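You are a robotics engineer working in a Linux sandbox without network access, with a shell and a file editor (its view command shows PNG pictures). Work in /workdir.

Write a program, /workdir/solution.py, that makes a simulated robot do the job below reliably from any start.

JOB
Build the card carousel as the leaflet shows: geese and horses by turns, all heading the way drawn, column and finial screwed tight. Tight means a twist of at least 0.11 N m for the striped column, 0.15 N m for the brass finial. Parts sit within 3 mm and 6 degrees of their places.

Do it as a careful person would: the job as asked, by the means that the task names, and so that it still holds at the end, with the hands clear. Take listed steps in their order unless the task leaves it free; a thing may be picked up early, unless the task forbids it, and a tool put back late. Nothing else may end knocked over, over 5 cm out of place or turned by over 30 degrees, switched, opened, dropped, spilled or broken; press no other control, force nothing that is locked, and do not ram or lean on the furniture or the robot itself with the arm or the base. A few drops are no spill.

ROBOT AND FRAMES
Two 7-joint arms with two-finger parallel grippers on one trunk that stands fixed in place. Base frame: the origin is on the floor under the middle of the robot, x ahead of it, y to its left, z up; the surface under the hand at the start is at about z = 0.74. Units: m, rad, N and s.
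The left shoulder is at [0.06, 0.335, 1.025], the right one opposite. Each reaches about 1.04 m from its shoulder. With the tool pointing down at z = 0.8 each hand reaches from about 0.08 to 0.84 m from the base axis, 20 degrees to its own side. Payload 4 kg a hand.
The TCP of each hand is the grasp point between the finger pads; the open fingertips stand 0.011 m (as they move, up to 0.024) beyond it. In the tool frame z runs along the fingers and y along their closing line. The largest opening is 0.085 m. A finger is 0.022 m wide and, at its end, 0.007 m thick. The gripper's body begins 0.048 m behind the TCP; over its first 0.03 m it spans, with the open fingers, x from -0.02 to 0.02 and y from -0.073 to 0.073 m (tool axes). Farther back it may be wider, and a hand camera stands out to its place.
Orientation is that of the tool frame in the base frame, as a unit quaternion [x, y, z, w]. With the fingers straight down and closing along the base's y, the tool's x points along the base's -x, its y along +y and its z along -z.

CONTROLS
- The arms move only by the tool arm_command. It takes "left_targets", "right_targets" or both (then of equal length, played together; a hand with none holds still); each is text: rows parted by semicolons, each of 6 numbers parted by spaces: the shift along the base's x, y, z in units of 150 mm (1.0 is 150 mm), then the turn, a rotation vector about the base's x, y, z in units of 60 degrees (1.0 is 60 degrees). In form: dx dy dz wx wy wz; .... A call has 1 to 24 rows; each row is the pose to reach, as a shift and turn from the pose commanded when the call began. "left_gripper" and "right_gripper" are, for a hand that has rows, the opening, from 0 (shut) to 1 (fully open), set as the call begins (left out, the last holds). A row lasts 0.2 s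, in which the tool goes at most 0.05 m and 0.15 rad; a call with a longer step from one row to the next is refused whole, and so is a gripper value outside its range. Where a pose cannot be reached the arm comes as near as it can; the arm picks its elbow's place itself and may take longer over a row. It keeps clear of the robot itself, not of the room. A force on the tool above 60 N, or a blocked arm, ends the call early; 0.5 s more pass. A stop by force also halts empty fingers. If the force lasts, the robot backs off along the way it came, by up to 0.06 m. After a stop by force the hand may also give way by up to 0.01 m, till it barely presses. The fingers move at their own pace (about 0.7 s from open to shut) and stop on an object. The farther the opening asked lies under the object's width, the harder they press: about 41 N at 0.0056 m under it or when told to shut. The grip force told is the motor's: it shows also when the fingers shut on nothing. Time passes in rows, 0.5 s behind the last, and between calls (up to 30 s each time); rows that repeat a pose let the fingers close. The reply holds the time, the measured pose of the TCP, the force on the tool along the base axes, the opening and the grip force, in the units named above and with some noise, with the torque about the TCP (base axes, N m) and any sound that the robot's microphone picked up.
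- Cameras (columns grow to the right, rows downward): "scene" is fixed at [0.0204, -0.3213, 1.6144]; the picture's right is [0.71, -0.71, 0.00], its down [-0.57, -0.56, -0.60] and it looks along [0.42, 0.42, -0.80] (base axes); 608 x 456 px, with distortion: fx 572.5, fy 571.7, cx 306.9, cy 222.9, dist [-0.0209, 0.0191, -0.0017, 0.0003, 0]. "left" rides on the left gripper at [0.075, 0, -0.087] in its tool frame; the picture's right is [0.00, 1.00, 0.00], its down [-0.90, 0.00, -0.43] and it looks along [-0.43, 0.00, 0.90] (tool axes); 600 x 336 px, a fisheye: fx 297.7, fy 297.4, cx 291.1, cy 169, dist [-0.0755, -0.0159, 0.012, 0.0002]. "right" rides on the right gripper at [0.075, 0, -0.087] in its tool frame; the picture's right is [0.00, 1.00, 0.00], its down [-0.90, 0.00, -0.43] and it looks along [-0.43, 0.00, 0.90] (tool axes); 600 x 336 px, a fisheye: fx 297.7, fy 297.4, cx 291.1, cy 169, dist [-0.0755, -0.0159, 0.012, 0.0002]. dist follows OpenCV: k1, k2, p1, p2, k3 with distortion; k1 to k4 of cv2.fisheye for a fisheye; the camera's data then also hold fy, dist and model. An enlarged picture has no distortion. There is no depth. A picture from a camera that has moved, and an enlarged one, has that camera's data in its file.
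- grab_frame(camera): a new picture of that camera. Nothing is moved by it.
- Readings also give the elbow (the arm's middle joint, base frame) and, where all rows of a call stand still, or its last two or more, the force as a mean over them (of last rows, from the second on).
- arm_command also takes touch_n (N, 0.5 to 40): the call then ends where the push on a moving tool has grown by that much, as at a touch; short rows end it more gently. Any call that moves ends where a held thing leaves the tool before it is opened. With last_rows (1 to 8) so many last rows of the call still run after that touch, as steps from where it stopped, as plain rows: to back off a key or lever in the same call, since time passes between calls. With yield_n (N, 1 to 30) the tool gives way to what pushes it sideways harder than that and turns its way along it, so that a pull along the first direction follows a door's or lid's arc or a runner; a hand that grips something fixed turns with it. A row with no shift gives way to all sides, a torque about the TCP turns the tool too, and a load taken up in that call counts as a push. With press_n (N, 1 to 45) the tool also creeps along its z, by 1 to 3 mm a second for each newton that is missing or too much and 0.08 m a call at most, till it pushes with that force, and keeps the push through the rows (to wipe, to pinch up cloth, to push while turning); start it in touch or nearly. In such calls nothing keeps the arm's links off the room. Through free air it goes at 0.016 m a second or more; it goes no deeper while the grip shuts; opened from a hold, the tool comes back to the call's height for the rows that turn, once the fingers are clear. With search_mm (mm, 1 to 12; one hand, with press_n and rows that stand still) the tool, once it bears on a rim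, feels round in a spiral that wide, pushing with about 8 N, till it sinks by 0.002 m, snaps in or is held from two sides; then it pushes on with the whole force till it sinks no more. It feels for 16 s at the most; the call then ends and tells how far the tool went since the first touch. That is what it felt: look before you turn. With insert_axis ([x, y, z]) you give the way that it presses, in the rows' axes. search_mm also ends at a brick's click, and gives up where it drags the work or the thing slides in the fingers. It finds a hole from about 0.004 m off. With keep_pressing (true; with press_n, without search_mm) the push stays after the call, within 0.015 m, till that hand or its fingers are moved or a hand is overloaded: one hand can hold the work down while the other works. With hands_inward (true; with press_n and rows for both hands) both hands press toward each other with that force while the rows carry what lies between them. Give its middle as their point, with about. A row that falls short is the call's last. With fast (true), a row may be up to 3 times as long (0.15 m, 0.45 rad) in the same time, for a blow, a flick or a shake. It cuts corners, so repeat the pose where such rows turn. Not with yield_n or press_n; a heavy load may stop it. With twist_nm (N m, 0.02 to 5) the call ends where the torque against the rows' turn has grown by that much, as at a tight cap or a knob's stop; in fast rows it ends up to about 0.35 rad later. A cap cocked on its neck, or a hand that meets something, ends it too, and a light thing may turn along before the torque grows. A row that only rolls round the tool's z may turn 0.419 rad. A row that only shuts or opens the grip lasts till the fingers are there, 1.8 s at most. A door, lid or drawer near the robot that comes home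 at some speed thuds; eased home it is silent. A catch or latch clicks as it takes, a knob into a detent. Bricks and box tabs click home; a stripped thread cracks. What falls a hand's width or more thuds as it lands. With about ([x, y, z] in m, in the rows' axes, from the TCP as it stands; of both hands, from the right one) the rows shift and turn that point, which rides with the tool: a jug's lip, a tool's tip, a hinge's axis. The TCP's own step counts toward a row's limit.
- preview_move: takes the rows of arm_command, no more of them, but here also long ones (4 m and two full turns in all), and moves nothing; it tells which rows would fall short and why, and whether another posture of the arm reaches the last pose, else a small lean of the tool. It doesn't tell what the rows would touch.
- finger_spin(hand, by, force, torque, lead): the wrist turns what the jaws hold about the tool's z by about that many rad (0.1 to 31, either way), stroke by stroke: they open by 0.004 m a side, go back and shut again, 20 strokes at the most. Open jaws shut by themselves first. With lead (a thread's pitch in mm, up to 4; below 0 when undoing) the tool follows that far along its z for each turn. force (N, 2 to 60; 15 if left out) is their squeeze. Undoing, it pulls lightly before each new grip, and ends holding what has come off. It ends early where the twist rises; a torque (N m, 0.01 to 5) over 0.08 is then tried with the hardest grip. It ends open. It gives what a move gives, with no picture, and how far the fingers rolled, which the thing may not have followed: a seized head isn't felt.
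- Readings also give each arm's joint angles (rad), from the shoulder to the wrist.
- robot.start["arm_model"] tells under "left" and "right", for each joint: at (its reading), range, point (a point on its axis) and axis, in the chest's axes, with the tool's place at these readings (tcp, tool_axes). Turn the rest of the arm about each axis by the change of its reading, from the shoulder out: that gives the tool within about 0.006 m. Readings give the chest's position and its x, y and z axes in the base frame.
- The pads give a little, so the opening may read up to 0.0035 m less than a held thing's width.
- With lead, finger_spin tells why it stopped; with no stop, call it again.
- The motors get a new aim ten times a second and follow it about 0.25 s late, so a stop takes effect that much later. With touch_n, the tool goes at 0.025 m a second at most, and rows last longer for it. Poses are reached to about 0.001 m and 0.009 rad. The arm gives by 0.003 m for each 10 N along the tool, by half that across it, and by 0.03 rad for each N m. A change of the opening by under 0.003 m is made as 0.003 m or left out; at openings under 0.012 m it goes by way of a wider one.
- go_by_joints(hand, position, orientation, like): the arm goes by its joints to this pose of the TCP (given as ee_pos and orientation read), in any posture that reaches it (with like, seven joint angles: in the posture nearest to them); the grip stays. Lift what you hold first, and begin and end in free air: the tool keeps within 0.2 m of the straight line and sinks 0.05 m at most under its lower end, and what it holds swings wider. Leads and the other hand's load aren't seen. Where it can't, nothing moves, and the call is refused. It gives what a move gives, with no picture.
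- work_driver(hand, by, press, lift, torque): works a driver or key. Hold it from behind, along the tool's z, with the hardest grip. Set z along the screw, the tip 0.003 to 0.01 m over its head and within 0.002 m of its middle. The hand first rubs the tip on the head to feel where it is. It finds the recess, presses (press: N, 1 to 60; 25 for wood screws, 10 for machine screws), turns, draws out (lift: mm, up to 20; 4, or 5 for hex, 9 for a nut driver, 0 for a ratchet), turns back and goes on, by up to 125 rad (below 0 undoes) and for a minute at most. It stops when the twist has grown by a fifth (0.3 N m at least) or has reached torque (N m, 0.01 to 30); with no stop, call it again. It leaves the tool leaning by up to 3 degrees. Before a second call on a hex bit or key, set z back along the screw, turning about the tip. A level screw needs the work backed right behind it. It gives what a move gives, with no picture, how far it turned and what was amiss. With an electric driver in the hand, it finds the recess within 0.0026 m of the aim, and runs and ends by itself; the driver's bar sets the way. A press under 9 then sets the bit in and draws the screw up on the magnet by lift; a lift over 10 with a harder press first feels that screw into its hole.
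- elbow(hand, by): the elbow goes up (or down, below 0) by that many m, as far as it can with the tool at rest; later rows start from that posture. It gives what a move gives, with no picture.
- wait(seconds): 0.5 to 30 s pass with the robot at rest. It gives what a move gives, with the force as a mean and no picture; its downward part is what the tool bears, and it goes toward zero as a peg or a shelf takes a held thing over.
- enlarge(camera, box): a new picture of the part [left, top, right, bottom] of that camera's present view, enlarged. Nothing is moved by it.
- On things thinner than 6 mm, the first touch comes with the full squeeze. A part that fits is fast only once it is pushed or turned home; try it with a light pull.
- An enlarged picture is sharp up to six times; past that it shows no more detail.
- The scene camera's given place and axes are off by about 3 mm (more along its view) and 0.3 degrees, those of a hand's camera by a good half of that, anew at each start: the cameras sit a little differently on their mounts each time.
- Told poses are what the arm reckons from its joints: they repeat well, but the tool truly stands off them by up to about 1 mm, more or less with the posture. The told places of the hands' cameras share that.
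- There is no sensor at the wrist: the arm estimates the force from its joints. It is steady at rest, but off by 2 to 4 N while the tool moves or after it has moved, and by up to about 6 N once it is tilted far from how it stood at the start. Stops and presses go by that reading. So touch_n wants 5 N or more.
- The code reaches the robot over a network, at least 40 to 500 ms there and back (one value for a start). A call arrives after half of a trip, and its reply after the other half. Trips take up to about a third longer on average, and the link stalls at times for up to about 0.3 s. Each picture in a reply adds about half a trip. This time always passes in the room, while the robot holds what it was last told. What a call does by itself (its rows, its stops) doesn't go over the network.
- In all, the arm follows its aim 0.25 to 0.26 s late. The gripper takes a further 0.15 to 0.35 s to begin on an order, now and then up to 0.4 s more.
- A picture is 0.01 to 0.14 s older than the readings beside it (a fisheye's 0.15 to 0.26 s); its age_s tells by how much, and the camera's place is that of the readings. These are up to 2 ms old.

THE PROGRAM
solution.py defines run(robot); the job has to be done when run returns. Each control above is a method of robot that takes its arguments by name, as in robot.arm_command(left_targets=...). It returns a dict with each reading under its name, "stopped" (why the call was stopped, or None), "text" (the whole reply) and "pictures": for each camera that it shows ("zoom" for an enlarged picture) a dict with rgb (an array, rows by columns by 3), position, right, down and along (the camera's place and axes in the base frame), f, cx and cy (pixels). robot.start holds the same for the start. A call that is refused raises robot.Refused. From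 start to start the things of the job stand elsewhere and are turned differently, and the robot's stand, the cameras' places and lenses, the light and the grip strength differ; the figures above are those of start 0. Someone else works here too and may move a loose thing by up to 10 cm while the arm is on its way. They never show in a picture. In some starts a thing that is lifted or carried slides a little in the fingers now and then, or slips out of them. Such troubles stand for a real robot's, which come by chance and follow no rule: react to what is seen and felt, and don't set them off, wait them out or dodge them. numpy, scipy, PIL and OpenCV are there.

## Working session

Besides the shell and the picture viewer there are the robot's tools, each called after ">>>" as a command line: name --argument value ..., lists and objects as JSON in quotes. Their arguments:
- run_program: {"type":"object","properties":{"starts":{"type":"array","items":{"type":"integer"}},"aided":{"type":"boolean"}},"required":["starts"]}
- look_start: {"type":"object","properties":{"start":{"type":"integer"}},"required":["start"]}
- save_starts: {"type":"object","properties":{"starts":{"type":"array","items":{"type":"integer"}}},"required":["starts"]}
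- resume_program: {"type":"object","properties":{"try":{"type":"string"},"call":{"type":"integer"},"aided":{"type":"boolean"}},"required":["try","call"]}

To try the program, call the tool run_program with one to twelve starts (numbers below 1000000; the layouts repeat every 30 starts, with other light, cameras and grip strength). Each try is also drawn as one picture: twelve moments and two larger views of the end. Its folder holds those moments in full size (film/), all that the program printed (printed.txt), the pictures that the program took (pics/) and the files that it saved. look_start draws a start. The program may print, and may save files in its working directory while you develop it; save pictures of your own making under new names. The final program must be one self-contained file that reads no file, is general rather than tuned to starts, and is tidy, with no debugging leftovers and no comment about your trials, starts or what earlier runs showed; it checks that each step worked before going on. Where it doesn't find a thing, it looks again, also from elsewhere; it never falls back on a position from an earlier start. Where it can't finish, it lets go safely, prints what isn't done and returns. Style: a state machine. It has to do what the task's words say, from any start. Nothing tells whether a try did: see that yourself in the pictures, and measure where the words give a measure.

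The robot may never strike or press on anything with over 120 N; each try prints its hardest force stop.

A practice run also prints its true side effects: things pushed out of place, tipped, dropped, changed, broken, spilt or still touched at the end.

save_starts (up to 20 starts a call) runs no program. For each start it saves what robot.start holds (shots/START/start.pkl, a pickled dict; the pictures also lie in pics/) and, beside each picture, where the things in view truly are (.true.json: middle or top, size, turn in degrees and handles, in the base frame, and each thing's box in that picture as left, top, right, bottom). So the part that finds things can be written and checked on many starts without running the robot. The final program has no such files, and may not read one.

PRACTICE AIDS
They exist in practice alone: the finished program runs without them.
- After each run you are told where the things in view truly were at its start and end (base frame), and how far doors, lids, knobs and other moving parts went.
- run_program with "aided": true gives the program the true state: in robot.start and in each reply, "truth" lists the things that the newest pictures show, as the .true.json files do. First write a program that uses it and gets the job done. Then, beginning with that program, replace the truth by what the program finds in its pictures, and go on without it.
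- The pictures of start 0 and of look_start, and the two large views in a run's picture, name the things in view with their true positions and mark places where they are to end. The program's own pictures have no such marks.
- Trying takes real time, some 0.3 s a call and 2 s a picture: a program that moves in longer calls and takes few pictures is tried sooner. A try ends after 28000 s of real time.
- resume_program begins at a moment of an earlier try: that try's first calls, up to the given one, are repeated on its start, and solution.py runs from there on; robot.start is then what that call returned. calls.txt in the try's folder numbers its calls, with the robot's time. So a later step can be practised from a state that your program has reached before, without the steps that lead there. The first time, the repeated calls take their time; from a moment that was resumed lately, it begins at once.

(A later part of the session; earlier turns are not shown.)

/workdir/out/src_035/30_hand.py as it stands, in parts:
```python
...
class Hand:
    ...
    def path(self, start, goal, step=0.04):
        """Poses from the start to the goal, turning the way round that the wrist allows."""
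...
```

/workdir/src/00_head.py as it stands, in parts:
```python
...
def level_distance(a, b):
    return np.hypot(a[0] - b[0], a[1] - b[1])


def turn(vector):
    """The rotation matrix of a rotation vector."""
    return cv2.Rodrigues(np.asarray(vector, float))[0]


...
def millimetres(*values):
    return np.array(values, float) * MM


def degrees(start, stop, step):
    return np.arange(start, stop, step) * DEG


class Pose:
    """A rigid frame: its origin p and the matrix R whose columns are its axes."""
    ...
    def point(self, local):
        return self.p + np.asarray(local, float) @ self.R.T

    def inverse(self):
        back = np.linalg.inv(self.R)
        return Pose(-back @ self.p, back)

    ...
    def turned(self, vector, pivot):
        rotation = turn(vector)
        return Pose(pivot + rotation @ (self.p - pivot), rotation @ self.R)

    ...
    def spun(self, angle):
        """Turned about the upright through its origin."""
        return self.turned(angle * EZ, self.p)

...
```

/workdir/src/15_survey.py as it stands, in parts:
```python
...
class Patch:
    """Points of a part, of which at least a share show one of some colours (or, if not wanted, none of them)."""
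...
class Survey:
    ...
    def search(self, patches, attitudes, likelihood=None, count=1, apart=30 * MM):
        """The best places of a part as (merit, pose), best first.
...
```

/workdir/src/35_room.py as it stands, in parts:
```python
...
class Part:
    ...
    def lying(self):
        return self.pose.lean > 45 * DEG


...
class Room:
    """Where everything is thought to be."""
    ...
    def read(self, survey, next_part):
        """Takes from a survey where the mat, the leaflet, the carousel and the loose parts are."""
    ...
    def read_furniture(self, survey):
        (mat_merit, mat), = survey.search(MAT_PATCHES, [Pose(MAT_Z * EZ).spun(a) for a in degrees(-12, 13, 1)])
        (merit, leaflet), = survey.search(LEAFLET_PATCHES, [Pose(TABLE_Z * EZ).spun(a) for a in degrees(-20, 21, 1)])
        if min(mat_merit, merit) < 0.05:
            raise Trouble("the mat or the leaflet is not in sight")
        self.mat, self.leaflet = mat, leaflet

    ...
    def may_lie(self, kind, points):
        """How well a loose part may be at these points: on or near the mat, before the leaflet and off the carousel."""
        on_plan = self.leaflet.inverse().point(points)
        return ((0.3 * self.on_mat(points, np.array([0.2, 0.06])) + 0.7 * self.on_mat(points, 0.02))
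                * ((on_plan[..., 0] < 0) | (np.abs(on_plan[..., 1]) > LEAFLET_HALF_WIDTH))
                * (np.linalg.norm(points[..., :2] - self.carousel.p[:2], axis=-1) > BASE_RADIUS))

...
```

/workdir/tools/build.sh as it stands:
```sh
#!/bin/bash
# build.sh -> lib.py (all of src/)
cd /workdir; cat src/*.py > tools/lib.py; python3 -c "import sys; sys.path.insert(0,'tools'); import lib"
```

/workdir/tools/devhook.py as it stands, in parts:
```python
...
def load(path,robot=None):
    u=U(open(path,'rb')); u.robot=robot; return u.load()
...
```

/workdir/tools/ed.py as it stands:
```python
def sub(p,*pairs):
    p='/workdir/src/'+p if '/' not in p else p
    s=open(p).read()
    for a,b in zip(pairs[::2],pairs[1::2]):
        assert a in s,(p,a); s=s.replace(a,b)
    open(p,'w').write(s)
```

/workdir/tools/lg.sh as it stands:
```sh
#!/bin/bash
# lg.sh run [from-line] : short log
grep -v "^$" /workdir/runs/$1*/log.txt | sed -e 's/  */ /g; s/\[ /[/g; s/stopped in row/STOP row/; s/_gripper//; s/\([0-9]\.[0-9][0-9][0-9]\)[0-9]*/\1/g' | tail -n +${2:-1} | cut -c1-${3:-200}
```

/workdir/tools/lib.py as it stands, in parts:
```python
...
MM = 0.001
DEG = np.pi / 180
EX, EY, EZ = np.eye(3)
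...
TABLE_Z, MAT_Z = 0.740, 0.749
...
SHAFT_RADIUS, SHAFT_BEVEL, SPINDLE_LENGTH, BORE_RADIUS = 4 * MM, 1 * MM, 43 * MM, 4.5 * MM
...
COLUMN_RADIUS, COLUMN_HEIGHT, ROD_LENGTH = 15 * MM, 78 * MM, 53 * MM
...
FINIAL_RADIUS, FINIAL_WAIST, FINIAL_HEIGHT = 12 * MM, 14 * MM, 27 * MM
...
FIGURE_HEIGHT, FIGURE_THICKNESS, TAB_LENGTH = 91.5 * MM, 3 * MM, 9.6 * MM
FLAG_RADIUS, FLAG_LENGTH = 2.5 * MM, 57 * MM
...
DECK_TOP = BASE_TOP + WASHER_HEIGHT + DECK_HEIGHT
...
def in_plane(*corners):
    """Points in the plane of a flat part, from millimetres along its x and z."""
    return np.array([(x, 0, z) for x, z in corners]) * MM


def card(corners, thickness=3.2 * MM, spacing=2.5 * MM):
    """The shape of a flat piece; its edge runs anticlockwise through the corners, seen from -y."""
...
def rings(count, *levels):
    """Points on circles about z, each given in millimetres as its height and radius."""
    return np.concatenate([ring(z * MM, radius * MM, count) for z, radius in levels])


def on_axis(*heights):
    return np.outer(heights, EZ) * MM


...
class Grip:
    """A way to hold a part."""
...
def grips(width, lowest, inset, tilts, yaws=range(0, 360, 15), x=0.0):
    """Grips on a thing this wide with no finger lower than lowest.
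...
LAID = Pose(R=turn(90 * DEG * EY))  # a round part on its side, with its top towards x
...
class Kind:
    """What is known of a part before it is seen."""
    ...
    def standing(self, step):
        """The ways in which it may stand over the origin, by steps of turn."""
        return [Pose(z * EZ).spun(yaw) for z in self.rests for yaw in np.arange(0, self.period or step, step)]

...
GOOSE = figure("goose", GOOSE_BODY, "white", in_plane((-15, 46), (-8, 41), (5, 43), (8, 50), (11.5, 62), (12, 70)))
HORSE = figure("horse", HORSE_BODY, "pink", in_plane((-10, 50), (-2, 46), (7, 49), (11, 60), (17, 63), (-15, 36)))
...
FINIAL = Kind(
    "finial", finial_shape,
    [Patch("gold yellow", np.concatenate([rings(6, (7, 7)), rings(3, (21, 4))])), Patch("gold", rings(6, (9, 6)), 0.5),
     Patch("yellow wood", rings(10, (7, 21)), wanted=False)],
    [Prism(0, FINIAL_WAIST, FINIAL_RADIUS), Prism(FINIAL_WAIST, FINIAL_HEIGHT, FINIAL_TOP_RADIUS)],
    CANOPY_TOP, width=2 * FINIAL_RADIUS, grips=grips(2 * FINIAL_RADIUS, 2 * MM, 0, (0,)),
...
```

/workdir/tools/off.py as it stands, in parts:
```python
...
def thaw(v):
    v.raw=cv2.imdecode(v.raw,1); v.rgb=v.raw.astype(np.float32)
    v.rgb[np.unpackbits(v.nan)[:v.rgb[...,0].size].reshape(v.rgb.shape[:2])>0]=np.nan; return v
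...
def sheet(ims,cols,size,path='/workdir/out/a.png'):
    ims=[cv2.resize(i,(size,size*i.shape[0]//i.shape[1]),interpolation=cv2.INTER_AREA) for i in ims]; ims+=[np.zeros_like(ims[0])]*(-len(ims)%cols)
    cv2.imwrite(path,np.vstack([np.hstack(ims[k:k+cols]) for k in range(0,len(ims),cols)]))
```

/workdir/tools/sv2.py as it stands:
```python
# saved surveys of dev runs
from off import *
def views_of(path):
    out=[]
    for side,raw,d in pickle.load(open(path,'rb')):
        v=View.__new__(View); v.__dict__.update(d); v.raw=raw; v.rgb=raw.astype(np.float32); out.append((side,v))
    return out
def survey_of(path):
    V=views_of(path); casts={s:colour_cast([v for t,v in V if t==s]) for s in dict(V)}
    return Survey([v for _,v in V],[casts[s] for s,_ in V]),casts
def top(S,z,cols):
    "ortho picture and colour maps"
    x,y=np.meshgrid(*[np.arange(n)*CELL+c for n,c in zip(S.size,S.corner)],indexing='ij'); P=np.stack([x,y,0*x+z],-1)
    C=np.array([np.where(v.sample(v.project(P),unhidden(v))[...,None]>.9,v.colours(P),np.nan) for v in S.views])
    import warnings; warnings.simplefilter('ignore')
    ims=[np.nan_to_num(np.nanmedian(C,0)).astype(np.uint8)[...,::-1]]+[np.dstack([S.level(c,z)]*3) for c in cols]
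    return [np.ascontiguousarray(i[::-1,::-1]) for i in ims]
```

```bash
cd /workdir/tools; cat refit.py | head -40; cp ../runs/043_start51/f045_goose_examine.jpg ../out/a.jpg; python3 -c "
import cv2; i=cv2.imread('/workdir/out/a.jpg'); cv2.imwrite('/workdir/out/a.png',cv2.resize(i,None,fx=.8,fy=.8))"; ./lg.sh 043_start49 | awk '/SCREW/{f=1} f' | grep -v preview | sed -n 22,50p | cut -c1-170
```

```text
# refit.py PATTERN... : run find again on saved two-view cases, against the truth
from off import *
def case(f):
    views,g,p,spans,frame,T=pickle.load(open(f,'rb')); views=[thaw(v) for v in views]; kind=KINDS[f.split('/')[-1].split('_')[1]]
    fix=lambda q: q and Pose(q.p,Rotation.from_matrix(q.R).as_matrix())
    return kind,views,fix(g),p,spans,fix(frame),T
def truth(T,kind,pose):
    m=pose.point(kind.middle); T=[t for t in T or [] if t['name'].split()[-1]==kind.name]
    if not T: return ''
    t=min(T,key=lambda t:np.linalg.norm(np.array(t['centre'])-m)); return 'd%s tilt %d dyaw %.0f'%(((np.array(t['centre'])-m)*1000).round(1),t['tilt'],wrap(t['yaw']-pose.yaw/DEG,360))
if __name__=='__main__':
  for pat in sys.argv[1:]:
    for f in sorted(glob.glob(pat)):
        kind,views,g,p,spans,frame,T=case(f); t0=time.time()
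        q,s=find(views,kind.shape,g,spans,frame)
        r,s2=find(views,kind.shape,q,leeway(4,4,5,(8,8,6 if kind.period else 0)),q@Pose(kind.middle))
        other={'goose':HORSE,'horse':GOOSE}.get(kind.name); s3=fit(views,other.shape,q,leeway(1,1,1,(1,1,1)),q@Pose(kind.middle))[1] if other else 0
        print(f[14:-4].replace('/',' '),'%.2f lean %.1f'%(s,q.lean/DEG),truth(T,kind,q),'| free %.2f lean %.1f'%(s2,r.lean/DEG),((r.point(kind.middle)-q.point(kind.middle))*1000).round(1),'other %.2f'%s3 if other else '')
[206 589s] r {'right': 0.494} p [602.4 -97.5 891.1] F [-0.6 0.3 -1.2] Tz -0.01 w 42.3 g 0 [('l base', -89.0), ('column', -91.0), ('finial', -76.0)]
[209 595s] r {'right': 0.0} p [602.6 -98.3 892.9] F [1.1 0.7 -1.4] Tz 0.03 w 29.9 g 42 [('l base', -89.0), ('column', -91.0), ('finial', -76.0)]
[210 607s] r {'press_n': 4.0, 'twist_nm': 0.25} p [601.9 -98. 892.8] F [1. 0. -0.9] Tz -0.07 w 29.9 g 43 STOP row 12 (right hand): the torque grew by the amount asked; th
[211 612s] r {'press_n': 4.0} p [601.9 -97.8 892.7] F [-0.6 -1.2 3.7] Tz 0.22 w 29.9 g 43 [('l base', -89.0), ('column', 173.0), ('finial', -76.0)]
[212 615s] r {'right': 0.494} p [601.9 -97.8 892.8] F [0. -0.7 -0.6] Tz 0.01 w 42.3 g 0 [('l base', -89.0), ('column', 173.0), ('finial', -76.0)]
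[215 620s] r {'right': 0.0} p [602.6 -98. 893.7] F [2.8 0.2 -1.6] Tz -0.14 w 29.7 g 43 [('l base', -89.0), ('column', 173.0), ('finial', -76.0)]
[216 624s] r {'press_n': 4.0, 'twist_nm': 0.25} p [602.7 -97.8 893.7] F [1.9 0.8 -0.8] Tz -0.18 w 29.7 g 43 STOP row 4 (right hand): the torque grew by the amount asked; 
[217 629s] r {'press_n': 4.0} p [603.4 -97.7 893.5] F [1.6 0.3 3.2] Tz 0.64 w 29.7 g 43 [('l base', -94.0), ('column', 162.0), ('finial', -76.0)]
[218 632s] r {'right': 0.494} p [603.4 -97.7 893.5] F [1.3 0.9 -1.5] Tz 0.14 w 42.3 g 0 [('l base', -94.0), ('column', 162.0), ('finial', -76.0)]
[221 638s] r {'right': 0.0} p [603. -97.6 894.2] F [2.8 1.2 0.3] Tz -0.02 w 29.9 g 43 [('l base', -94.0), ('column', 162.0), ('finial', -76.0)]
[222 641s] r {'press_n': 4.0, 'twist_nm': 0.25} p [601.9 -98. 894. ] F [0.3 2. 0.5] Tz -0.10 w 29.9 g 42 STOP row 3 (right hand): the torque grew by the amount asked; the
[223 646s] r {'press_n': 4.0} p [602.9 -99.3 893.7] F [0.6 0.7 3.5] Tz 0.38 w 29.9 g 43 [('l base', -101.0), ('column', 154.0), ('finial', -76.0)]
[224 648s] r {'right': 0.494} p [602.9 -99.3 891.5] F [-0.1 0.2 0.3] Tz 0.03 w 42.3 g 0 [('l base', -102.0), ('column', 154.0), ('finial', -76.0)]
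[227 655s] f043_column_locate_carousel sup 0.69 p [601.9 -99. 773. ] loc [-1. 0.5 0. ] rot [0. 0. -11.7] 
[231 665s] f044_column_inspect sup 0.85 p [602.5 -98.7 799.5] loc [-0.5 0.4 0. ] rot [0. 0. 0.] TRUE d[1. -0. 0.] tilt 0 yaw 154.0 (est lean 0.0 yaw -116)
[231 666s] f045_column_fit_freely sup 0.84 p [602.4 -98.7 799.7] loc [-0. -0.1 0.2] rot [-0.1 0.1 -0. ] TRUE d[1. -0. -0.] tilt 0 yaw 154.0 (est lean 0.1 yaw -116)
[231 666s] truth [('dec', 786, 0)]
[237 689s] f046_goose_examine sup 0.94 p [581.3 -253.7 750.4] loc [0.7 -1.7 0. ] rot [0. 0. 1.1] TRUE d[1. 1. 0.] tilt 0 yaw -89.0 (est lean 0.0 yaw -89)
[237 691s] f047_goose_fit_freely sup 0.94 p [581.3 -253.6 750.5] loc [-0.1 -0. 0.1] rot [-0. 0.1 0. ] TRUE d[1. 1. -0.] tilt 0 yaw -89.0 (est lean 0.1 yaw -89)
[237 694s] plan 0.45 w3 o17 right z [-0.01, 0.57, -0.82] x [0.02, -0.82, -0.57]
[239 698s] r {'right': 0.2} p [581.6 -258.1 902.8] F [0.6 0.2 0.7] Tz 0.12 w 17.3 g 0 
[240 698s] f048_goose_last_look sup 0.81 p [581.3 -253.7 750.4] loc [0. 0. 0.] rot [0. 0. -0.2] TRUE d[1. 1. 0.] tilt 0 yaw -89.0 (est lean 0.0 yaw -89)
[242 701s] r {'touch_n': 10} p [581.4 -257.5 853.4] F [0.3 0.3 0.6] Tz 0.32 w 17.3 g 0 
[243 703s] r {'right': 0.0} p [581.4 -257.5 853.4] F [0.3 0.4 0.7] Tz 0.31 w 2.8 g 38 
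[247 713s] f049_goose_locate_carousel sup 0.62 p [602.5 -98.7 773. ] loc [0.3 -0.6 0. ] rot [0. 0. -0.1] 
[249 717s] f050_goose_measure_mouth sup 1.00 p [558.6 -128.2 783. ] loc [0.4 -0.9 0. ] rot [0. 0. 0.] 
[249 717s] f051_goose_measure_foot sup 1.00 p [558.6 -126.5 807.8] loc [-0.2 0.1 0. ] rot [0. -0. -0.] TRUE d[0. 1. 1.] tilt 0 yaw -56.0 (est lean 0.2 yaw -57)
[250 719s] glance foot [558.58, -126.67, 807.77]
[251 721s] r {'touch_n': 9} p [561.4 -131.8 894.6] F [-0.3 0.5 0. ] Tz 0.18 w 2.8 g 38 
```

View /workdir/out/a.png

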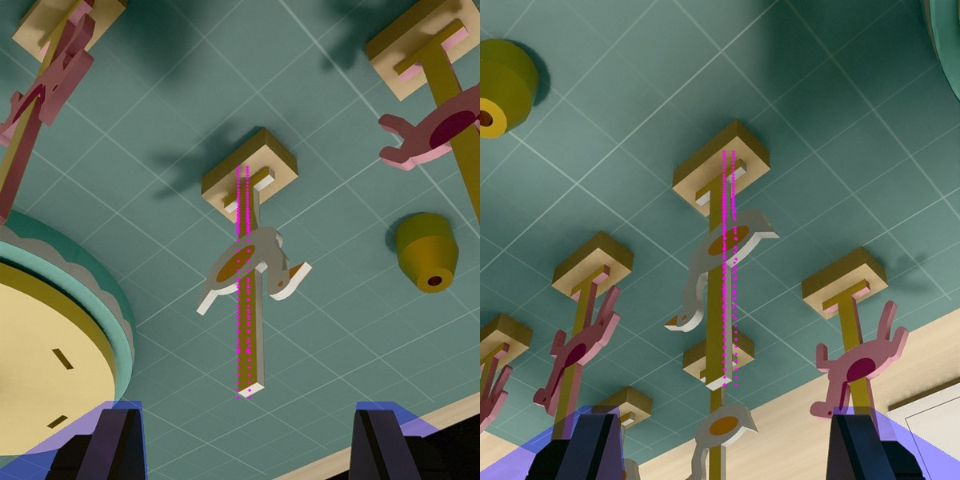

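```bash
cd /workdir/tools; grep -h "fallen {" ../runs/043_start*/log.txt | sed "s/.*fallen//; s/'box.*//" | cut -c1-200; cat > /tmp/a.py <<'E'
import sys; sys.path.insert(0,"/workdir/tools")
from off import *
ims=[]
for f in sorted(glob.glob('runs/043_*/fallen_*.pkl')):
    V,t=pickle.load(open(f,'rb')); v=thaw(V[0]); im=v.raw[...,::-1].copy()
    cv2.putText(im,f[14:16]+' '+f.split('fallen_')[1][:-4],(5,40),0,1.4,(255,255,255),3); ims.append(im)
sheet(ims,7,228); print(len(ims))
E
python3 /tmp/a.py
```

```text
 {'name': 'carousel goose', 'centre': [0.597, -0.253, 0.76], 'size': [0.046, 0.003, 0.102], 'yaw': 91.0, 'tilt': 78, 'foot_top_z': [0.748, 0.772]}
 {'name': 'carousel horse', 'centre': [0.531, -0.318, 0.756], 'size': [0.046, 0.003, 0.102], 'yaw': -87.0, 'tilt': 97, 'foot_top_z': [0.749, 0.764]}
 {'name': 'carousel horse', 'centre': [0.625, -0.221, 0.762], 'size': [0.046, 0.003, 0.102], 'yaw': -178.0, 'tilt': 98, 'foot_top_z': [0.749, 0.775]}
 {'name': 'brass finial', 'centre': [0.522, -0.137, 0.76], 'size': [0.024, 0.024, 0.027], 'yaw': 92.0, 'tilt': 111, 'foot_top_z': [0.74, 0.781]}
 {'name': 'carousel goose', 'centre': [0.579, -0.195, 0.757], 'size': [0.046, 0.003, 0.102], 'yaw': -83.0, 'tilt': 103, 'foot_top_z': [0.743, 0.771]}
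 {'name': 'carousel goose', 'centre': [0.378, 0.038, 0.761], 'size': [0.046, 0.003, 0.102], 'yaw': -101.0, 'tilt': 102, 'foot_top_z': [0.749, 0.773]}
 {'name': 'carousel horse', 'centre': [0.531, -0.177, 0.757], 'size': [0.046, 0.003, 0.102], 'yaw': -70.0, 'tilt': 88, 'foot_top_z': [0.748, 0.766]}
 {'name': 'carousel horse', 'centre': [0.533, -0.048, 0.767], 'size': [0.046, 0.003, 0.102], 'yaw': -50.0, 'tilt': 79, 'foot_top_z': [0.737, 0.797]}
 {'name': 'pennant flag', 'centre': [0.493, -0.069, 0.759], 'size': [0.028, 0.005, 0.057], 'yaw': 130.0, 'tilt': 95, 'foot_top_z': [0.748, 0.771]}
 {'name': 'brass finial', 'centre': [0.363, 0.003, 0.761], 'size': [0.024, 0.024, 0.027], 'yaw': 38.0, 'tilt': 90, 'foot_top_z': [0.747, 0.775]}
 {'name': 'carousel goose', 'centre': [0.538, -0.161, 0.75], 'size': [0.046, 0.003, 0.102], 'yaw': -83.0, 'tilt': 90, 'foot_top_z': [0.749, 0.752]}
 {'name': 'carousel goose', 'centre': [0.547, -0.041, 0.827], 'size': [0.046, 0.003, 0.102], 'yaw': 86.0, 'tilt': 17, 'foot_top_z': [0.779, 0.876]}
 {'name': 'carousel goose', 'centre': [0.569, 0.051, 0.769], 'size': [0.046, 0.003, 0.102], 'yaw': 146.0, 'tilt': 112, 'foot_top_z': [0.749, 0.789]}
 {'name': 'carousel horse', 'centre': [0.618, -0.065, 0.756], 'size': [0.046, 0.003, 0.102], 'yaw': 102.0, 'tilt': 104, 'foot_top_z': [0.731, 0.781]}
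 {'name': 'carousel horse', 'centre': [0.53, -0.322, 0.758], 'size': [0.046, 0.003, 0.102], 'yaw': -82.0, 'tilt': 83, 'foot_top_z': [0.745, 0.771]}
 {'name': 'pennant flag', 'centre': [0.43, -0.22, 0.751], 'size': [0.028, 0.005, 0.057], 'yaw': -142.0, 'tilt': 90, 'foot_top_z': [0.747, 0.754]}
 {'name': 'carousel goose', 'centre': [0.619, -0.175, 0.749], 'size': [0.046, 0.003, 0.102], 'yaw': -99.0, 'tilt': 99, 'foot_top_z': [0.74, 0.759]}
 {'name': 'carousel goose', 'centre': [0.481, 0.161, 0.769], 'size': [0.046, 0.003, 0.102], 'yaw': -168.0, 'tilt': 111, 'foot_top_z': [0.749, 0.789]}
 {'name': 'carousel horse', 'centre': [0.533, -0.187, 0.759], 'size': [0.046, 0.003, 0.102], 'yaw': -117.0, 'tilt': 80, 'foot_top_z': [0.747, 0.771]}
 {'name': 'carousel horse', 'centre': [0.524, -0.072, 0.75], 'size': [0.046, 0.003, 0.102], 'yaw': 157.0, 'tilt': 90, 'foot_top_z': [0.749, 0.752]}
 {'name': 'pennant flag', 'centre': [0.427, -0.058, 0.751], 'size': [0.028, 0.005, 0.057], 'yaw': -82.0, 'tilt': 90, 'foot_top_z': [0.747, 0.754]}
 {'name': 'carousel goose', 'centre': [0.585, -0.25, 0.758], 'size': [0.046, 0.003, 0.102], 'yaw': -93.0, 'tilt': 103, 'foot_top_z': [0.744, 0.771]}
 {'name': 'carousel goose', 'centre': [0.386, -0.066, 0.75], 'size': [0.046, 0.003, 0.102], 'yaw': -33.0, 'tilt': 90, 'foot_top_z': [0.749, 0.752]}
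 {'name': 'carousel horse', 'centre': [0.533, -0.157, 0.758], 'size': [0.046, 0.003, 0.102], 'yaw': 45.0, 'tilt': 81, 'foot_top_z': [0.749, 0.768]}
 {'name': 'carousel horse', 'centre': [0.44, -0.349, 0.757], 'size': [0.046, 0.003, 0.102], 'yaw': -62.0, 'tilt': 97, 'foot_top_z': [0.748, 0.766]}
 {'name': 'pennant flag', 'centre': [0.406, -0.148, 0.751], 'size': [0.028, 0.005, 0.057], 'yaw': -174.0, 'tilt': 90, 'foot_top_z': [0.747, 0.754]}
 {'name': 'brass finial', 'centre': [0.41, -0.066, 0.76], 'size': [0.024, 0.024, 0.027], 'yaw': -60.0, 'tilt': 112, 'foot_top_z': [0.74, 0.78]}
27
```

View /workdir/out/a.png

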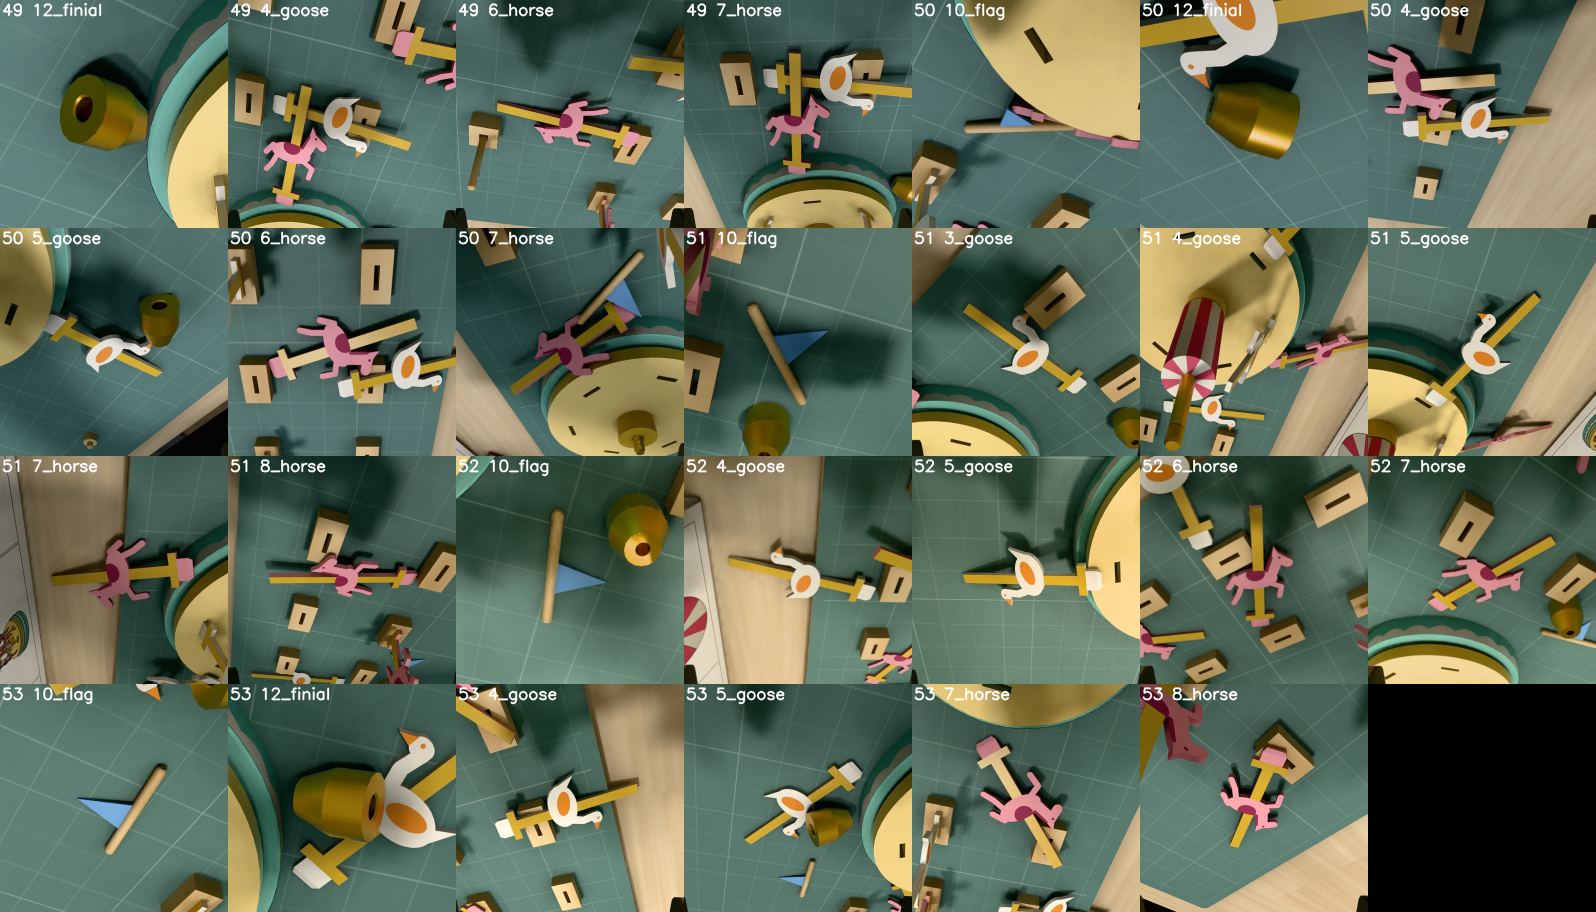

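```bash
cd /workdir
python3 - <<'E'
import re,glob,collections,numpy as np
D=collections.defaultdict(list)
for f in glob.glob('runs/03[78]_*/log.txt')+glob.glob('runs/043_*/log.txt'):
    for l in open(f):
        m=re.search(r'f\d+_(\w+?)_(examine|inspect|last_look|measure_load|locate_carousel|measure_foot|review) sup ([\d.]+)(?:.*TRUE d\[([^\]]*)\])?',l)
        if m:
            d=np.linalg.norm([float(x) for x in m[4].split()]) if m[4] else 0
            D[m[2],m[1],d<8].append(float(m[3]))
for k in sorted(D): v=np.sort(D[k]); print(k,len(v),v[:4],v[-2:])
E
cat tools/tab.py | head -20; ls shots | wc -l
```

```text
('examine', 'canopy', np.True_) 2 [0.99 1.  ] [0.99 1.  ]
('examine', 'column', np.False_) 69 [0.07 0.11 0.12 0.12] [0.38 0.38]
('examine', 'column', np.True_) 17 [0.43 0.5  0.52 0.55] [0.82 0.83]
('examine', 'deck', np.False_) 1 [0.21] [0.21]
('examine', 'deck', np.True_) 12 [0.59 0.64 0.88 0.98] [0.99 1.  ]
('examine', 'finial', np.True_) 7 [0.73 0.74 0.79 0.82] [0.89 0.93]
('examine', 'flag', np.False_) 5 [0.36 0.38 0.4  0.46] [0.46 0.47]
('examine', 'goose', np.False_) 1 [0.58] [0.58]
('examine', 'goose', np.True_) 43 [0.34 0.4  0.42 0.45] [0.95 0.96]
('examine', 'horse', np.False_) 5 [0.2  0.23 0.24 0.24] [0.24 0.34]
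('examine', 'horse', np.True_) 18 [0.47 0.7  0.83 0.84] [0.92 0.93]
('examine', 'washer', np.False_) 2 [0.22 0.24] [0.22 0.24]
('examine', 'washer', np.True_) 12 [0.68 0.88 0.97 0.99] [1. 1.]
('inspect', 'canopy', np.True_) 2 [0.92 0.92] [0.92 0.92]
('inspect', 'column', np.True_) 10 [0.62 0.64 0.67 0.68] [0.84 0.85]
('inspect', 'deck', np.True_) 11 [0.49 0.68 0.81 0.86] [0.98 0.99]
('inspect', 'finial', np.True_) 2 [0.74 0.76] [0.74 0.76]
('inspect', 'flag', np.False_) 1 [0.62] [0.62]
('inspect', 'goose', np.False_) 2 [0.12 0.12] [0.12 0.12]
('inspect', 'goose', np.True_) 20 [0.47 0.48 0.61 0.64] [0.93 0.93]
('inspect', 'horse', np.True_) 9 [0.47 0.82 0.85 0.86] [0.89 0.9 ]
('inspect', 'washer', np.True_) 12 [0.63 0.71 0.82 0.88] [0.93 0.93]
('last_look', 'canopy', np.True_) 2 [0.98 0.99] [0.98 0.99]
('last_look', 'column', np.True_) 24 [0.66 0.66 0.67 0.72] [0.87 0.93]
('last_look', 'deck', np.False_) 1 [0.2] [0.2]
('last_look', 'deck', np.True_) 11 [0.68 0.75 0.85 0.87] [0.99 1.  ]
('last_look', 'finial', np.True_) 10 [0.43 0.76 0.76 0.83] [0.97 0.97]
('last_look', 'flag', np.False_) 5 [0.43 0.58 0.6  0.67] [0.67 0.67]
('last_look', 'goose', np.False_) 1 [0.61] [0.61]
('last_look', 'goose', np.True_) 43 [0.44 0.44 0.48 0.5 ] [0.83 0.85]
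('last_look', 'horse', np.True_) 18 [0.54 0.6  0.67 0.7 ] [0.8  0.81]
('last_look', 'washer', np.True_) 12 [0.96 0.96 0.96 0.98] [1. 1.]
('locate_carousel', 'canopy', True) 6 [0.53 0.63 0.63 0.68] [0.91 0.92]
('locate_carousel', 'column', True) 19 [0.65 0.65 0.67 0.69] [0.97 0.99]
('locate_carousel', 'deck', True) 22 [0.43 0.47 0.48 0.52] [0.97 0.98]
('locate_carousel', 'finial', True) 4 [0.67 0.69 0.71 0.98] [0.71 0.98]
('locate_carousel', 'flag', True) 2 [0.53 0.61] [0.53 0.61]
('locate_carousel', 'goose', True) 50 [0.19 0.26 0.46 0.47] [0.79 0.8 ]
('locate_carousel', 'horse', True) 19 [0.28 0.5  0.52 0.53] [0.72 0.76]
('locate_carousel', 'washer', True) 24 [0.59 0.6  0.6  0.61] [1. 1.]
('measure_foot', 'flag', np.False_) 1 [1.] [1.]
('measure_foot', 'goose', np.False_) 4 [0.62 1.   1.   1.  ] [1. 1.]
('measure_foot', 'goose', np.True_) 16 [0.62 1.   1.   1.  ] [1. 1.]
('measure_foot', 'horse', np.False_) 1 [0.77] [0.77]
('measure_foot', 'horse', np.True_) 7 [1. 1. 1. 1.] [1. 1.]
('measure_load', 'canopy', np.True_) 2 [0.95 0.99] [0.95 0.99]
('measure_load', 'column', np.False_) 1 [0.66] [0.66]
('measure_load', 'column', np.True_) 16 [0.67 0.67 0.69 0.72] [0.92 0.98]
('measure_load', 'deck', np.True_) 11 [0.83 0.94 0.95 0.97] [1. 1.]
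('measure_load', 'finial', np.True_) 2 [1. 1.] [1. 1.]
('measure_load', 'washer', np.True_) 12 [0.98 0.98 1.   1.  ] [1. 1.]
import json,pickle,glob,numpy as np,cv2
def truth(s):
    T={}
    L=[]
    for c in ['scene','left','right']:
        for t in json.load(open(f'shots/{s}/pics/000_{c}.true.json'))['things']:
            k=(t['name'],tuple(t['centre']))
            if k not in T: T[k]=t; L.append(t)
    return L
if __name__=='__main__':
  for s in range(30):
    d=pickle.load(open(f'shots/{s}/start.pkl','rb'))
    print('==',s,d['pictures']['scene']['position'],d['left_ee_pos'],d['right_ee_pos'],d['chest position'])
    L=truth(s)
    print('  '+'; '.join(f"{t['name'].replace('carousel ','')[:12]} {t['centre'][0]:.3f},{t['centre'][1]:.3f},{t['centre'][2]:.3f} y{t['yaw']:.0f}" for t in sorted(L,key=lambda t:t['name']) if any(w in t['name'] for w in ['carousel','striped','finial','washer','pennant'])))
30
```

```bash
cd /workdir; cp -r src out/src_043; cat tools/ed.py; cat > /tmp/e.py <<'E'
import sys; sys.path.insert(0,'/workdir/tools')
from ed import sub
sub('25_kinds',
'''LAID = Pose(R=turn(90 * DEG * EY))  # a round part on its side, with its top towards x


def lying_grips(radius, along, depth, spare=12 * MM, dislike=0.0):
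    """Grips on a round part that lies on its side: upright ones, and such that can stand it up.

    The fingers reach below its axis by the depth, and come down with this much to spare between them.
    """
    return [Grip(LAID.inverse() @ grip.tool.turned(roll * EX, np.zeros(3)), grip.width, grip.width + spare,
                 dislike + 0.3 * grip.dislike + 1.5 * abs(roll))
            for yaw, tilts in ((0, (-45, -55, -35, -20, 0, 15, 30)), (180, (0, -30, -15, 20)))
            for grip in grips(2 * radius, -depth, 0.7 * depth, tilts, (yaw,), along)
            for roll in degrees(-30, 31, 10)]
''','''LAID = Pose(R=turn(90 * DEG * EY))  # a round part on its side, with its top towards x
ROUND_ROLLS = [(1.5 * abs(roll), roll) for roll in degrees(-30, 31, 10)]
FACES = [(0.0, -90 * DEG), (0.0, 90 * DEG)]


def lying_grips(width, along, depth, rolls=ROUND_ROLLS, spare=12 * MM, dislike=0.0):
    """Grips on a part that lies on its side: upright ones, and such that can stand it up.

    The fingers reach below its axis by the depth, and come down with this much to spare between them.
    rolls are their turns about that axis, each with its dislike.
    """
    return [Grip(LAID.inverse() @ grip.tool.turned(roll * EX, np.zeros(3)), width, width + spare,
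                 dislike + 0.3 * grip.dislike + cost)
            for yaw, tilts in ((0, (-45, -55, -35, -20, 0, 15, 30)), (180, (0, -30, -15, 20)))
            for grip in grips(width, -depth, 0.7 * depth, tilts, (yaw,), along) for cost, roll in rolls]


def edge_grips(width, along, dislike=0.0):
    """Grips on the edges of a flat part that lies on either face; the deeper, the better."""
    return [grip for depth in millimetres(3, 2.2, 1.5, 0.8)
            for grip in lying_grips(width, along, depth, FACES, 8 * MM, dislike + 0.3 - 100 * depth)]
''',
'''    patches: list                       # its colours
''','''    patches: list                       # its colours, as it stands
''',
'''    lying_grips: list = field(default_factory=list)
''','''    lying_grips: list = field(default_factory=list)
    lying_patches: list = None          # its colours as it lies, if they differ
''',
'''    def lying(self, step, floors=((MAT_Z + TABLE_Z) / 2,)):
        """The ways in which it may lie with its middle over the origin."""
        return [Pose((z + self.width / 2) * EZ).spun(yaw) @ LAID @ Pose(-self.middle)
                for z in floors for yaw in np.arange(0, 2 * np.pi, step) if self.lying_grips]
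''','''    def lying(self, step, floors):
        """The ways in which it may lie with its middle over the origin."""
        faces = [roll for _, roll in FACES] if self.foot else [0.0]
        return [Pose((z + self.width / 2) * EZ).spun(yaw) @ LAID @ Pose(-self.middle).spun(face)
                for z in floors for yaw in np.arange(0, 2 * np.pi, step) for face in faces if self.lying_grips]
''',
'''    patches = [Patch(colour, points, 0.7), Patch("gold yellow", on_axis(24, 32, 68, 80, 94), 0.6),
               Patch("wood", millimetres((12, 6, 10), (-12, 6, 10), (12, -6, 10), (-12, -6, 10))),
               Patch("white pink", in_plane((-12, 68), (-14, 80), (14, 86)), wanted=False),
               Patch("white pink wood", rings(8, (30, 30)), 0.8, wanted=False)]
''','''    own = [Patch(colour, points, 0.7), Patch("gold yellow", on_axis(24, 32, 68, 80, 94), 0.6),
           Patch("white pink", in_plane((-12, 68), (-14, 80), (14, 86)), wanted=False)]
    in_holder = [Patch("wood", millimetres((12, 6, 10), (-12, 6, 10), (12, -6, 10), (-12, -6, 10))),
                 Patch("white pink wood", rings(8, (30, 30)), 0.8, wanted=False)]
    face_up = [Patch(colour, in_plane((-3, 5), (3, 5)), 0.4),
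               Patch("gold", in_plane((-11, 21), (11, 21), (-11, 90), (11, 90), (0, 110)), wanted=False)]
''',
'''card(body)), patches, solids, DECK_TOP - TAB_LENGTH,''','''card(body)), own + in_holder, solids, DECK_TOP - TAB_LENGTH,''',
'''                grips=grips(FIGURE_THICKNESS, 76 * MM, 17 * MM, (30, 20, 25, 35), (0, 180)),
''','''                grips=grips(FIGURE_THICKNESS, 76 * MM, 17 * MM, (30, 20, 25, 35), (0, 180)),
                lying_grips=edge_grips(7 * MM, 88 * MM) + edge_grips(22 * MM, 12 * MM, 0.3), lying_patches=own + face_up,
''',
'''    lying_grips=(lying_grips(COLUMN_RADIUS, 58 * MM, 13 * MM)
                 + lying_grips(COLUMN_RADIUS, 58 * MM, 9 * MM, dislike=0.3)
                 + lying_grips(SHAFT_RADIUS, COLUMN_HEIGHT + 27 * MM, 11 * MM, dislike=0.8)
                 + lying_grips(COLUMN_RADIUS, 50 * MM, 5 * MM, 6 * MM, dislike=1.0)
                 + lying_grips(COLUMN_RADIUS, 25 * MM, 5 * MM, 6 * MM, dislike=1.2)),
''','''    lying_grips=(lying_grips(2 * COLUMN_RADIUS, 58 * MM, 13 * MM)
                 + lying_grips(2 * COLUMN_RADIUS, 58 * MM, 9 * MM, dislike=0.3)
                 + lying_grips(2 * SHAFT_RADIUS, COLUMN_HEIGHT + 27 * MM, 11 * MM, dislike=0.8)
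                 + lying_grips(2 * COLUMN_RADIUS, 50 * MM, 5 * MM, spare=6 * MM, dislike=1.0)
                 + lying_grips(2 * COLUMN_RADIUS, 25 * MM, 5 * MM, spare=6 * MM, dislike=1.2)),
''',
'''lying_grips=lying_grips(FINIAL_RADIUS, 13 * MM, 9 * MM), socket''','''lying_grips=lying_grips(2 * FINIAL_RADIUS, 13 * MM, 9 * MM), socket''',
'''FLAG = Kind(
    "flag", flag_shape,
    [Patch("blue", in_plane((6, 28), (6, 33), (12, 30.5)), 0.5), Patch("wood", on_axis(18, 26, 34, 42, 50), 0.6),
     Patch("wood", rings(6, (11, 8))), Patch("wood blue", rings(8, (11, 26)), 0.8, wanted=False)],
''','''FLAG_PATCHES = [Patch("blue", in_plane((6, 28), (6, 33), (12, 30.5)), 0.5), Patch("wood", on_axis(18, 26, 34, 42, 50), 0.6)]
FLAG = Kind(
    "flag", flag_shape,
    FLAG_PATCHES + [Patch("wood", rings(6, (11, 8))), Patch("wood blue", rings(8, (11, 26)), 0.8, wanted=False)],
''',
'''    grips=grips(2 * FLAG_RADIUS, 36 * MM, 12 * MM, (20, 10, 30), (0, 180)),
''','''    grips=grips(2 * FLAG_RADIUS, 36 * MM, 12 * MM, (20, 10, 30), (0, 180)),
    lying_grips=edge_grips(2 * FLAG_RADIUS, 45 * MM) + edge_grips(2 * FLAG_RADIUS, 9 * MM, 0.3),
    lying_patches=FLAG_PATCHES + [Patch("wood", on_axis(4, 11), 0.5),
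                                  Patch("blue", in_plane((-7, 30), (14, 19), (14, 42)), wanted=False)],
''')
E
python3 /tmp/e.py; bash tools/build.sh; cat > /tmp/a.py <<'E'
import sys; sys.path.insert(0,"/workdir/tools")
from sv2 import *
for r in range(49,54):
    S,c=survey_of('runs/043_start%d/viewsD.pkl'%r); T=pickle.load(open('runs/043_start%d/truthD.pkl'%r,'rb'))
    room=Room(); room.read_furniture(S); room.carousel=Pose([9,9,0]); print(r)
    for k in (GOOSE,HORSE,FLAG,FINIAL):
        t0=time.time(); TT=[t for t in T if t['name'].endswith(k.name)]
        reg=lambda p: room.may_lie(k,p)>0
        def show(f):
            out=[]
            for m,p in f:
                t=min(TT,key=lambda t:level_distance(t['centre'],p.point(k.middle))); d=level_distance(t['centre'],p.point(k.middle))
                out.append('%.2f'%m+(('S' if t['tilt']<45 else 'L')+'%.0f/%.0f'%(d*1000,(p.point(k.middle)[2]-t['centre'][2])*1000) if d<.025 else 'x'))
            return ' '.join(out)
        a=S.search(k.patches,k.standing(10*DEG),reg,4); b=S.search(k.lying_patches or k.patches,k.lying(10*DEG,(MAT_Z,MAT_Z+.012)),reg,6)
        print('  ',k.name,sum(t['tilt']>45 for t in TT),'of',len(TT),'|',show(a),'|',show(b),'%.0fs'%(time.time()-t0))
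E
python3 /tmp/a.py
```

```text
def sub(p,*pairs):
    p='/workdir/src/'+p if '/' not in p else p
    s=open(p).read()
    for a,b in zip(pairs[::2],pairs[1::2]):
        assert a in s,(p,a); s=s.replace(a,b)
    open(p,'w').write(s)
49Traceback (most recent call last):
  File "/tmp/e.py", line 3, in <module>
    sub('25_kinds',
    ~~~^^^^^^^^^^^^
    '''LAID = Pose(R=turn(90 * DEG * EY))  # a round part on its side, with its top towards x
    ^^^^^^^^^^^^^^^^^^^^^^^^^^^^^^^^^^^^^^^^^^^^^^^^^^^^^^^^^^^^^^^^^^^^^^^^^^^^^^^^^^^^^^^^^
    ...<92 lines>...
                                      Patch("blue", in_plane((-7, 30), (14, 19), (14, 42)), wanted=False)],
                                      ^^^^^^^^^^^^^^^^^^^^^^^^^^^^^^^^^^^^^^^^^^^^^^^^^^^^^^^^^^^^^^^^^^^^^
    ''')
    ^^^^
  File "/workdir/tools/ed.py", line 3, in sub
    s=open(p).read()
      ~~~~^^^
FileNotFoundError: [Errno 2] No such file or directory: '/workdir/src/25_kinds'
Traceback (most recent call last):
  File "/tmp/a.py", line 15, in <module>
    a=S.search(k.patches,k.standing(10*DEG),reg,4); b=S.search(k.lying_patches or k.patches,k.lying(10*DEG,(MAT_Z,MAT_Z+.012)),reg,6)
                                                               ^^^^^^^^^^^^^^^
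AttributeError: 'Kind' object has no attribute 'lying_patches'
```

```bash
cd /workdir; cat > tools/ed.py <<'E'
import glob
def sub(p,*pairs):
    p=glob.glob('/workdir/src/'+p+'*')[0] if '/' not in p else p
    s=open(p).read()
    for a,b in zip(pairs[::2],pairs[1::2]):
        assert s.count(a)==1,(p,s.count(a),a); s=s.replace(a,b)
    open(p,'w').write(s)
E
python3 /tmp/e.py; bash tools/build.sh; python3 /tmp/a.py
```

```text
49
   goose 1 of 3 | 0.20L17/41 0.15x 0.15x 0.14S19/-23 | 0.80x 0.79x 0.76x 0.64L2/2 0.61x 0.58x 2s
   horse 2 of 3 | 0.30S3/-0 0.12x 0.11L18/39 0.11x | 0.93L2/-6 0.70L3/0 0.32x 0.31x 0.29x 0.29x 1s
   flag 0 of 1 | 0.36S6/0 0.02x 0.02x 0.02x | 0.26S4/-26 0.02x 0.02x 0.02x 0.02x 0.02x 1s
   finial 1 of 1 | 0.95L2/2 0.68x 0.64x 0.57x | 0.77L2/1 0.64x 0.61x 0.60x 0.60x 0.54x 1s
50
   goose 2 of 3 | 0.56S1/-0 0.16x 0.14x 0.13x | 0.97x 0.94x 0.90x 0.88x 0.85L1/1 0.81L0/5 2s
   horse 2 of 3 | 0.31S2/-0 0.15x 0.11x 0.09x | 0.86L3/-7 0.74x 0.61x 0.50L3/-5 0.43x 0.35x 1s
   flag 1 of 1 | 0.13L2/18 0.06x 0.03x 0.02x | 0.98L10/-8 0.46L21/-8 0.04x 0.02x 0.02x 0.02x 1s
   finial 1 of 1 | 0.87L0/1 0.75x 0.55x 0.54x | 0.77L3/0 0.74x 0.62x 0.62x 0.62x 0.62x 1s
51
   goose 2 of 3 | 0.15x 0.12L2/51 0.11L14/32 0.11x | 0.96x 0.90L6/-7 0.82x 0.77x 0.76x 0.75x 2s
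   horse 2 of 3 | 0.36S2/-0 0.17x 0.14x 0.12L20/43 | 0.94L1/4 0.92L3/6 0.45x 0.34x 0.27x 0.24x 1s
   flag 1 of 1 | 0.45x 0.08L13/26 0.02x 0.02x | 0.95L14/0 0.03x 0.02x 0.02x 0.02x 0.02x 1s
   finial 0 of 1 | 0.89S3/0 0.55x 0.54x 0.53x | 0.88x 0.81S1/-1 0.75x 0.63x 0.61x 0.58x 1s
52
   goose 2 of 3 | 0.25x 0.14x 0.14x 0.14x | 0.86L4/1 0.84x 0.77L2/-7 0.69x 0.60x 0.56x 2s
   horse 2 of 3 | 0.32S1/-0 0.19x 0.13x 0.13x | 0.92L0/3 0.65L3/0 0.36x 0.32x 0.27x 0.24x 1s
   flag 1 of 1 | 0.08L6/26 0.04x 0.02x 0.02x | 0.93L11/0 0.05L21/12 0.02x 0.02x 0.02x 0.02x 1s
   finial 0 of 1 | 0.73S3/0 0.57x 0.55x 0.52x | 0.69S2/-1 0.62x 0.61x 0.61x 0.60x 0.59x 1s
53
   goose 2 of 3 | 0.51S4/-0 0.23x 0.16x 0.12L15/51 | 0.97x 0.94L1/0 0.89x 0.86L2/4 0.85x 0.82x 2s
   horse 2 of 3 | 0.34S1/-0 0.17x 0.14x 0.12L23/43 | 0.86L3/-7 0.84L2/4 0.82x 0.56x 0.36x 0.31x 1s
   flag 1 of 1 | 0.11L9/26 0.03x 0.02x 0.02x | 0.88L13/0 0.02x 0.02x 0.02x 0.02x 0.02x 1s
   finial 1 of 1 | 0.80x 0.75L1/2 0.73x 0.60x | 0.70L3/1 0.68x 0.65x 0.62x 0.61x 0.61x 1s
```

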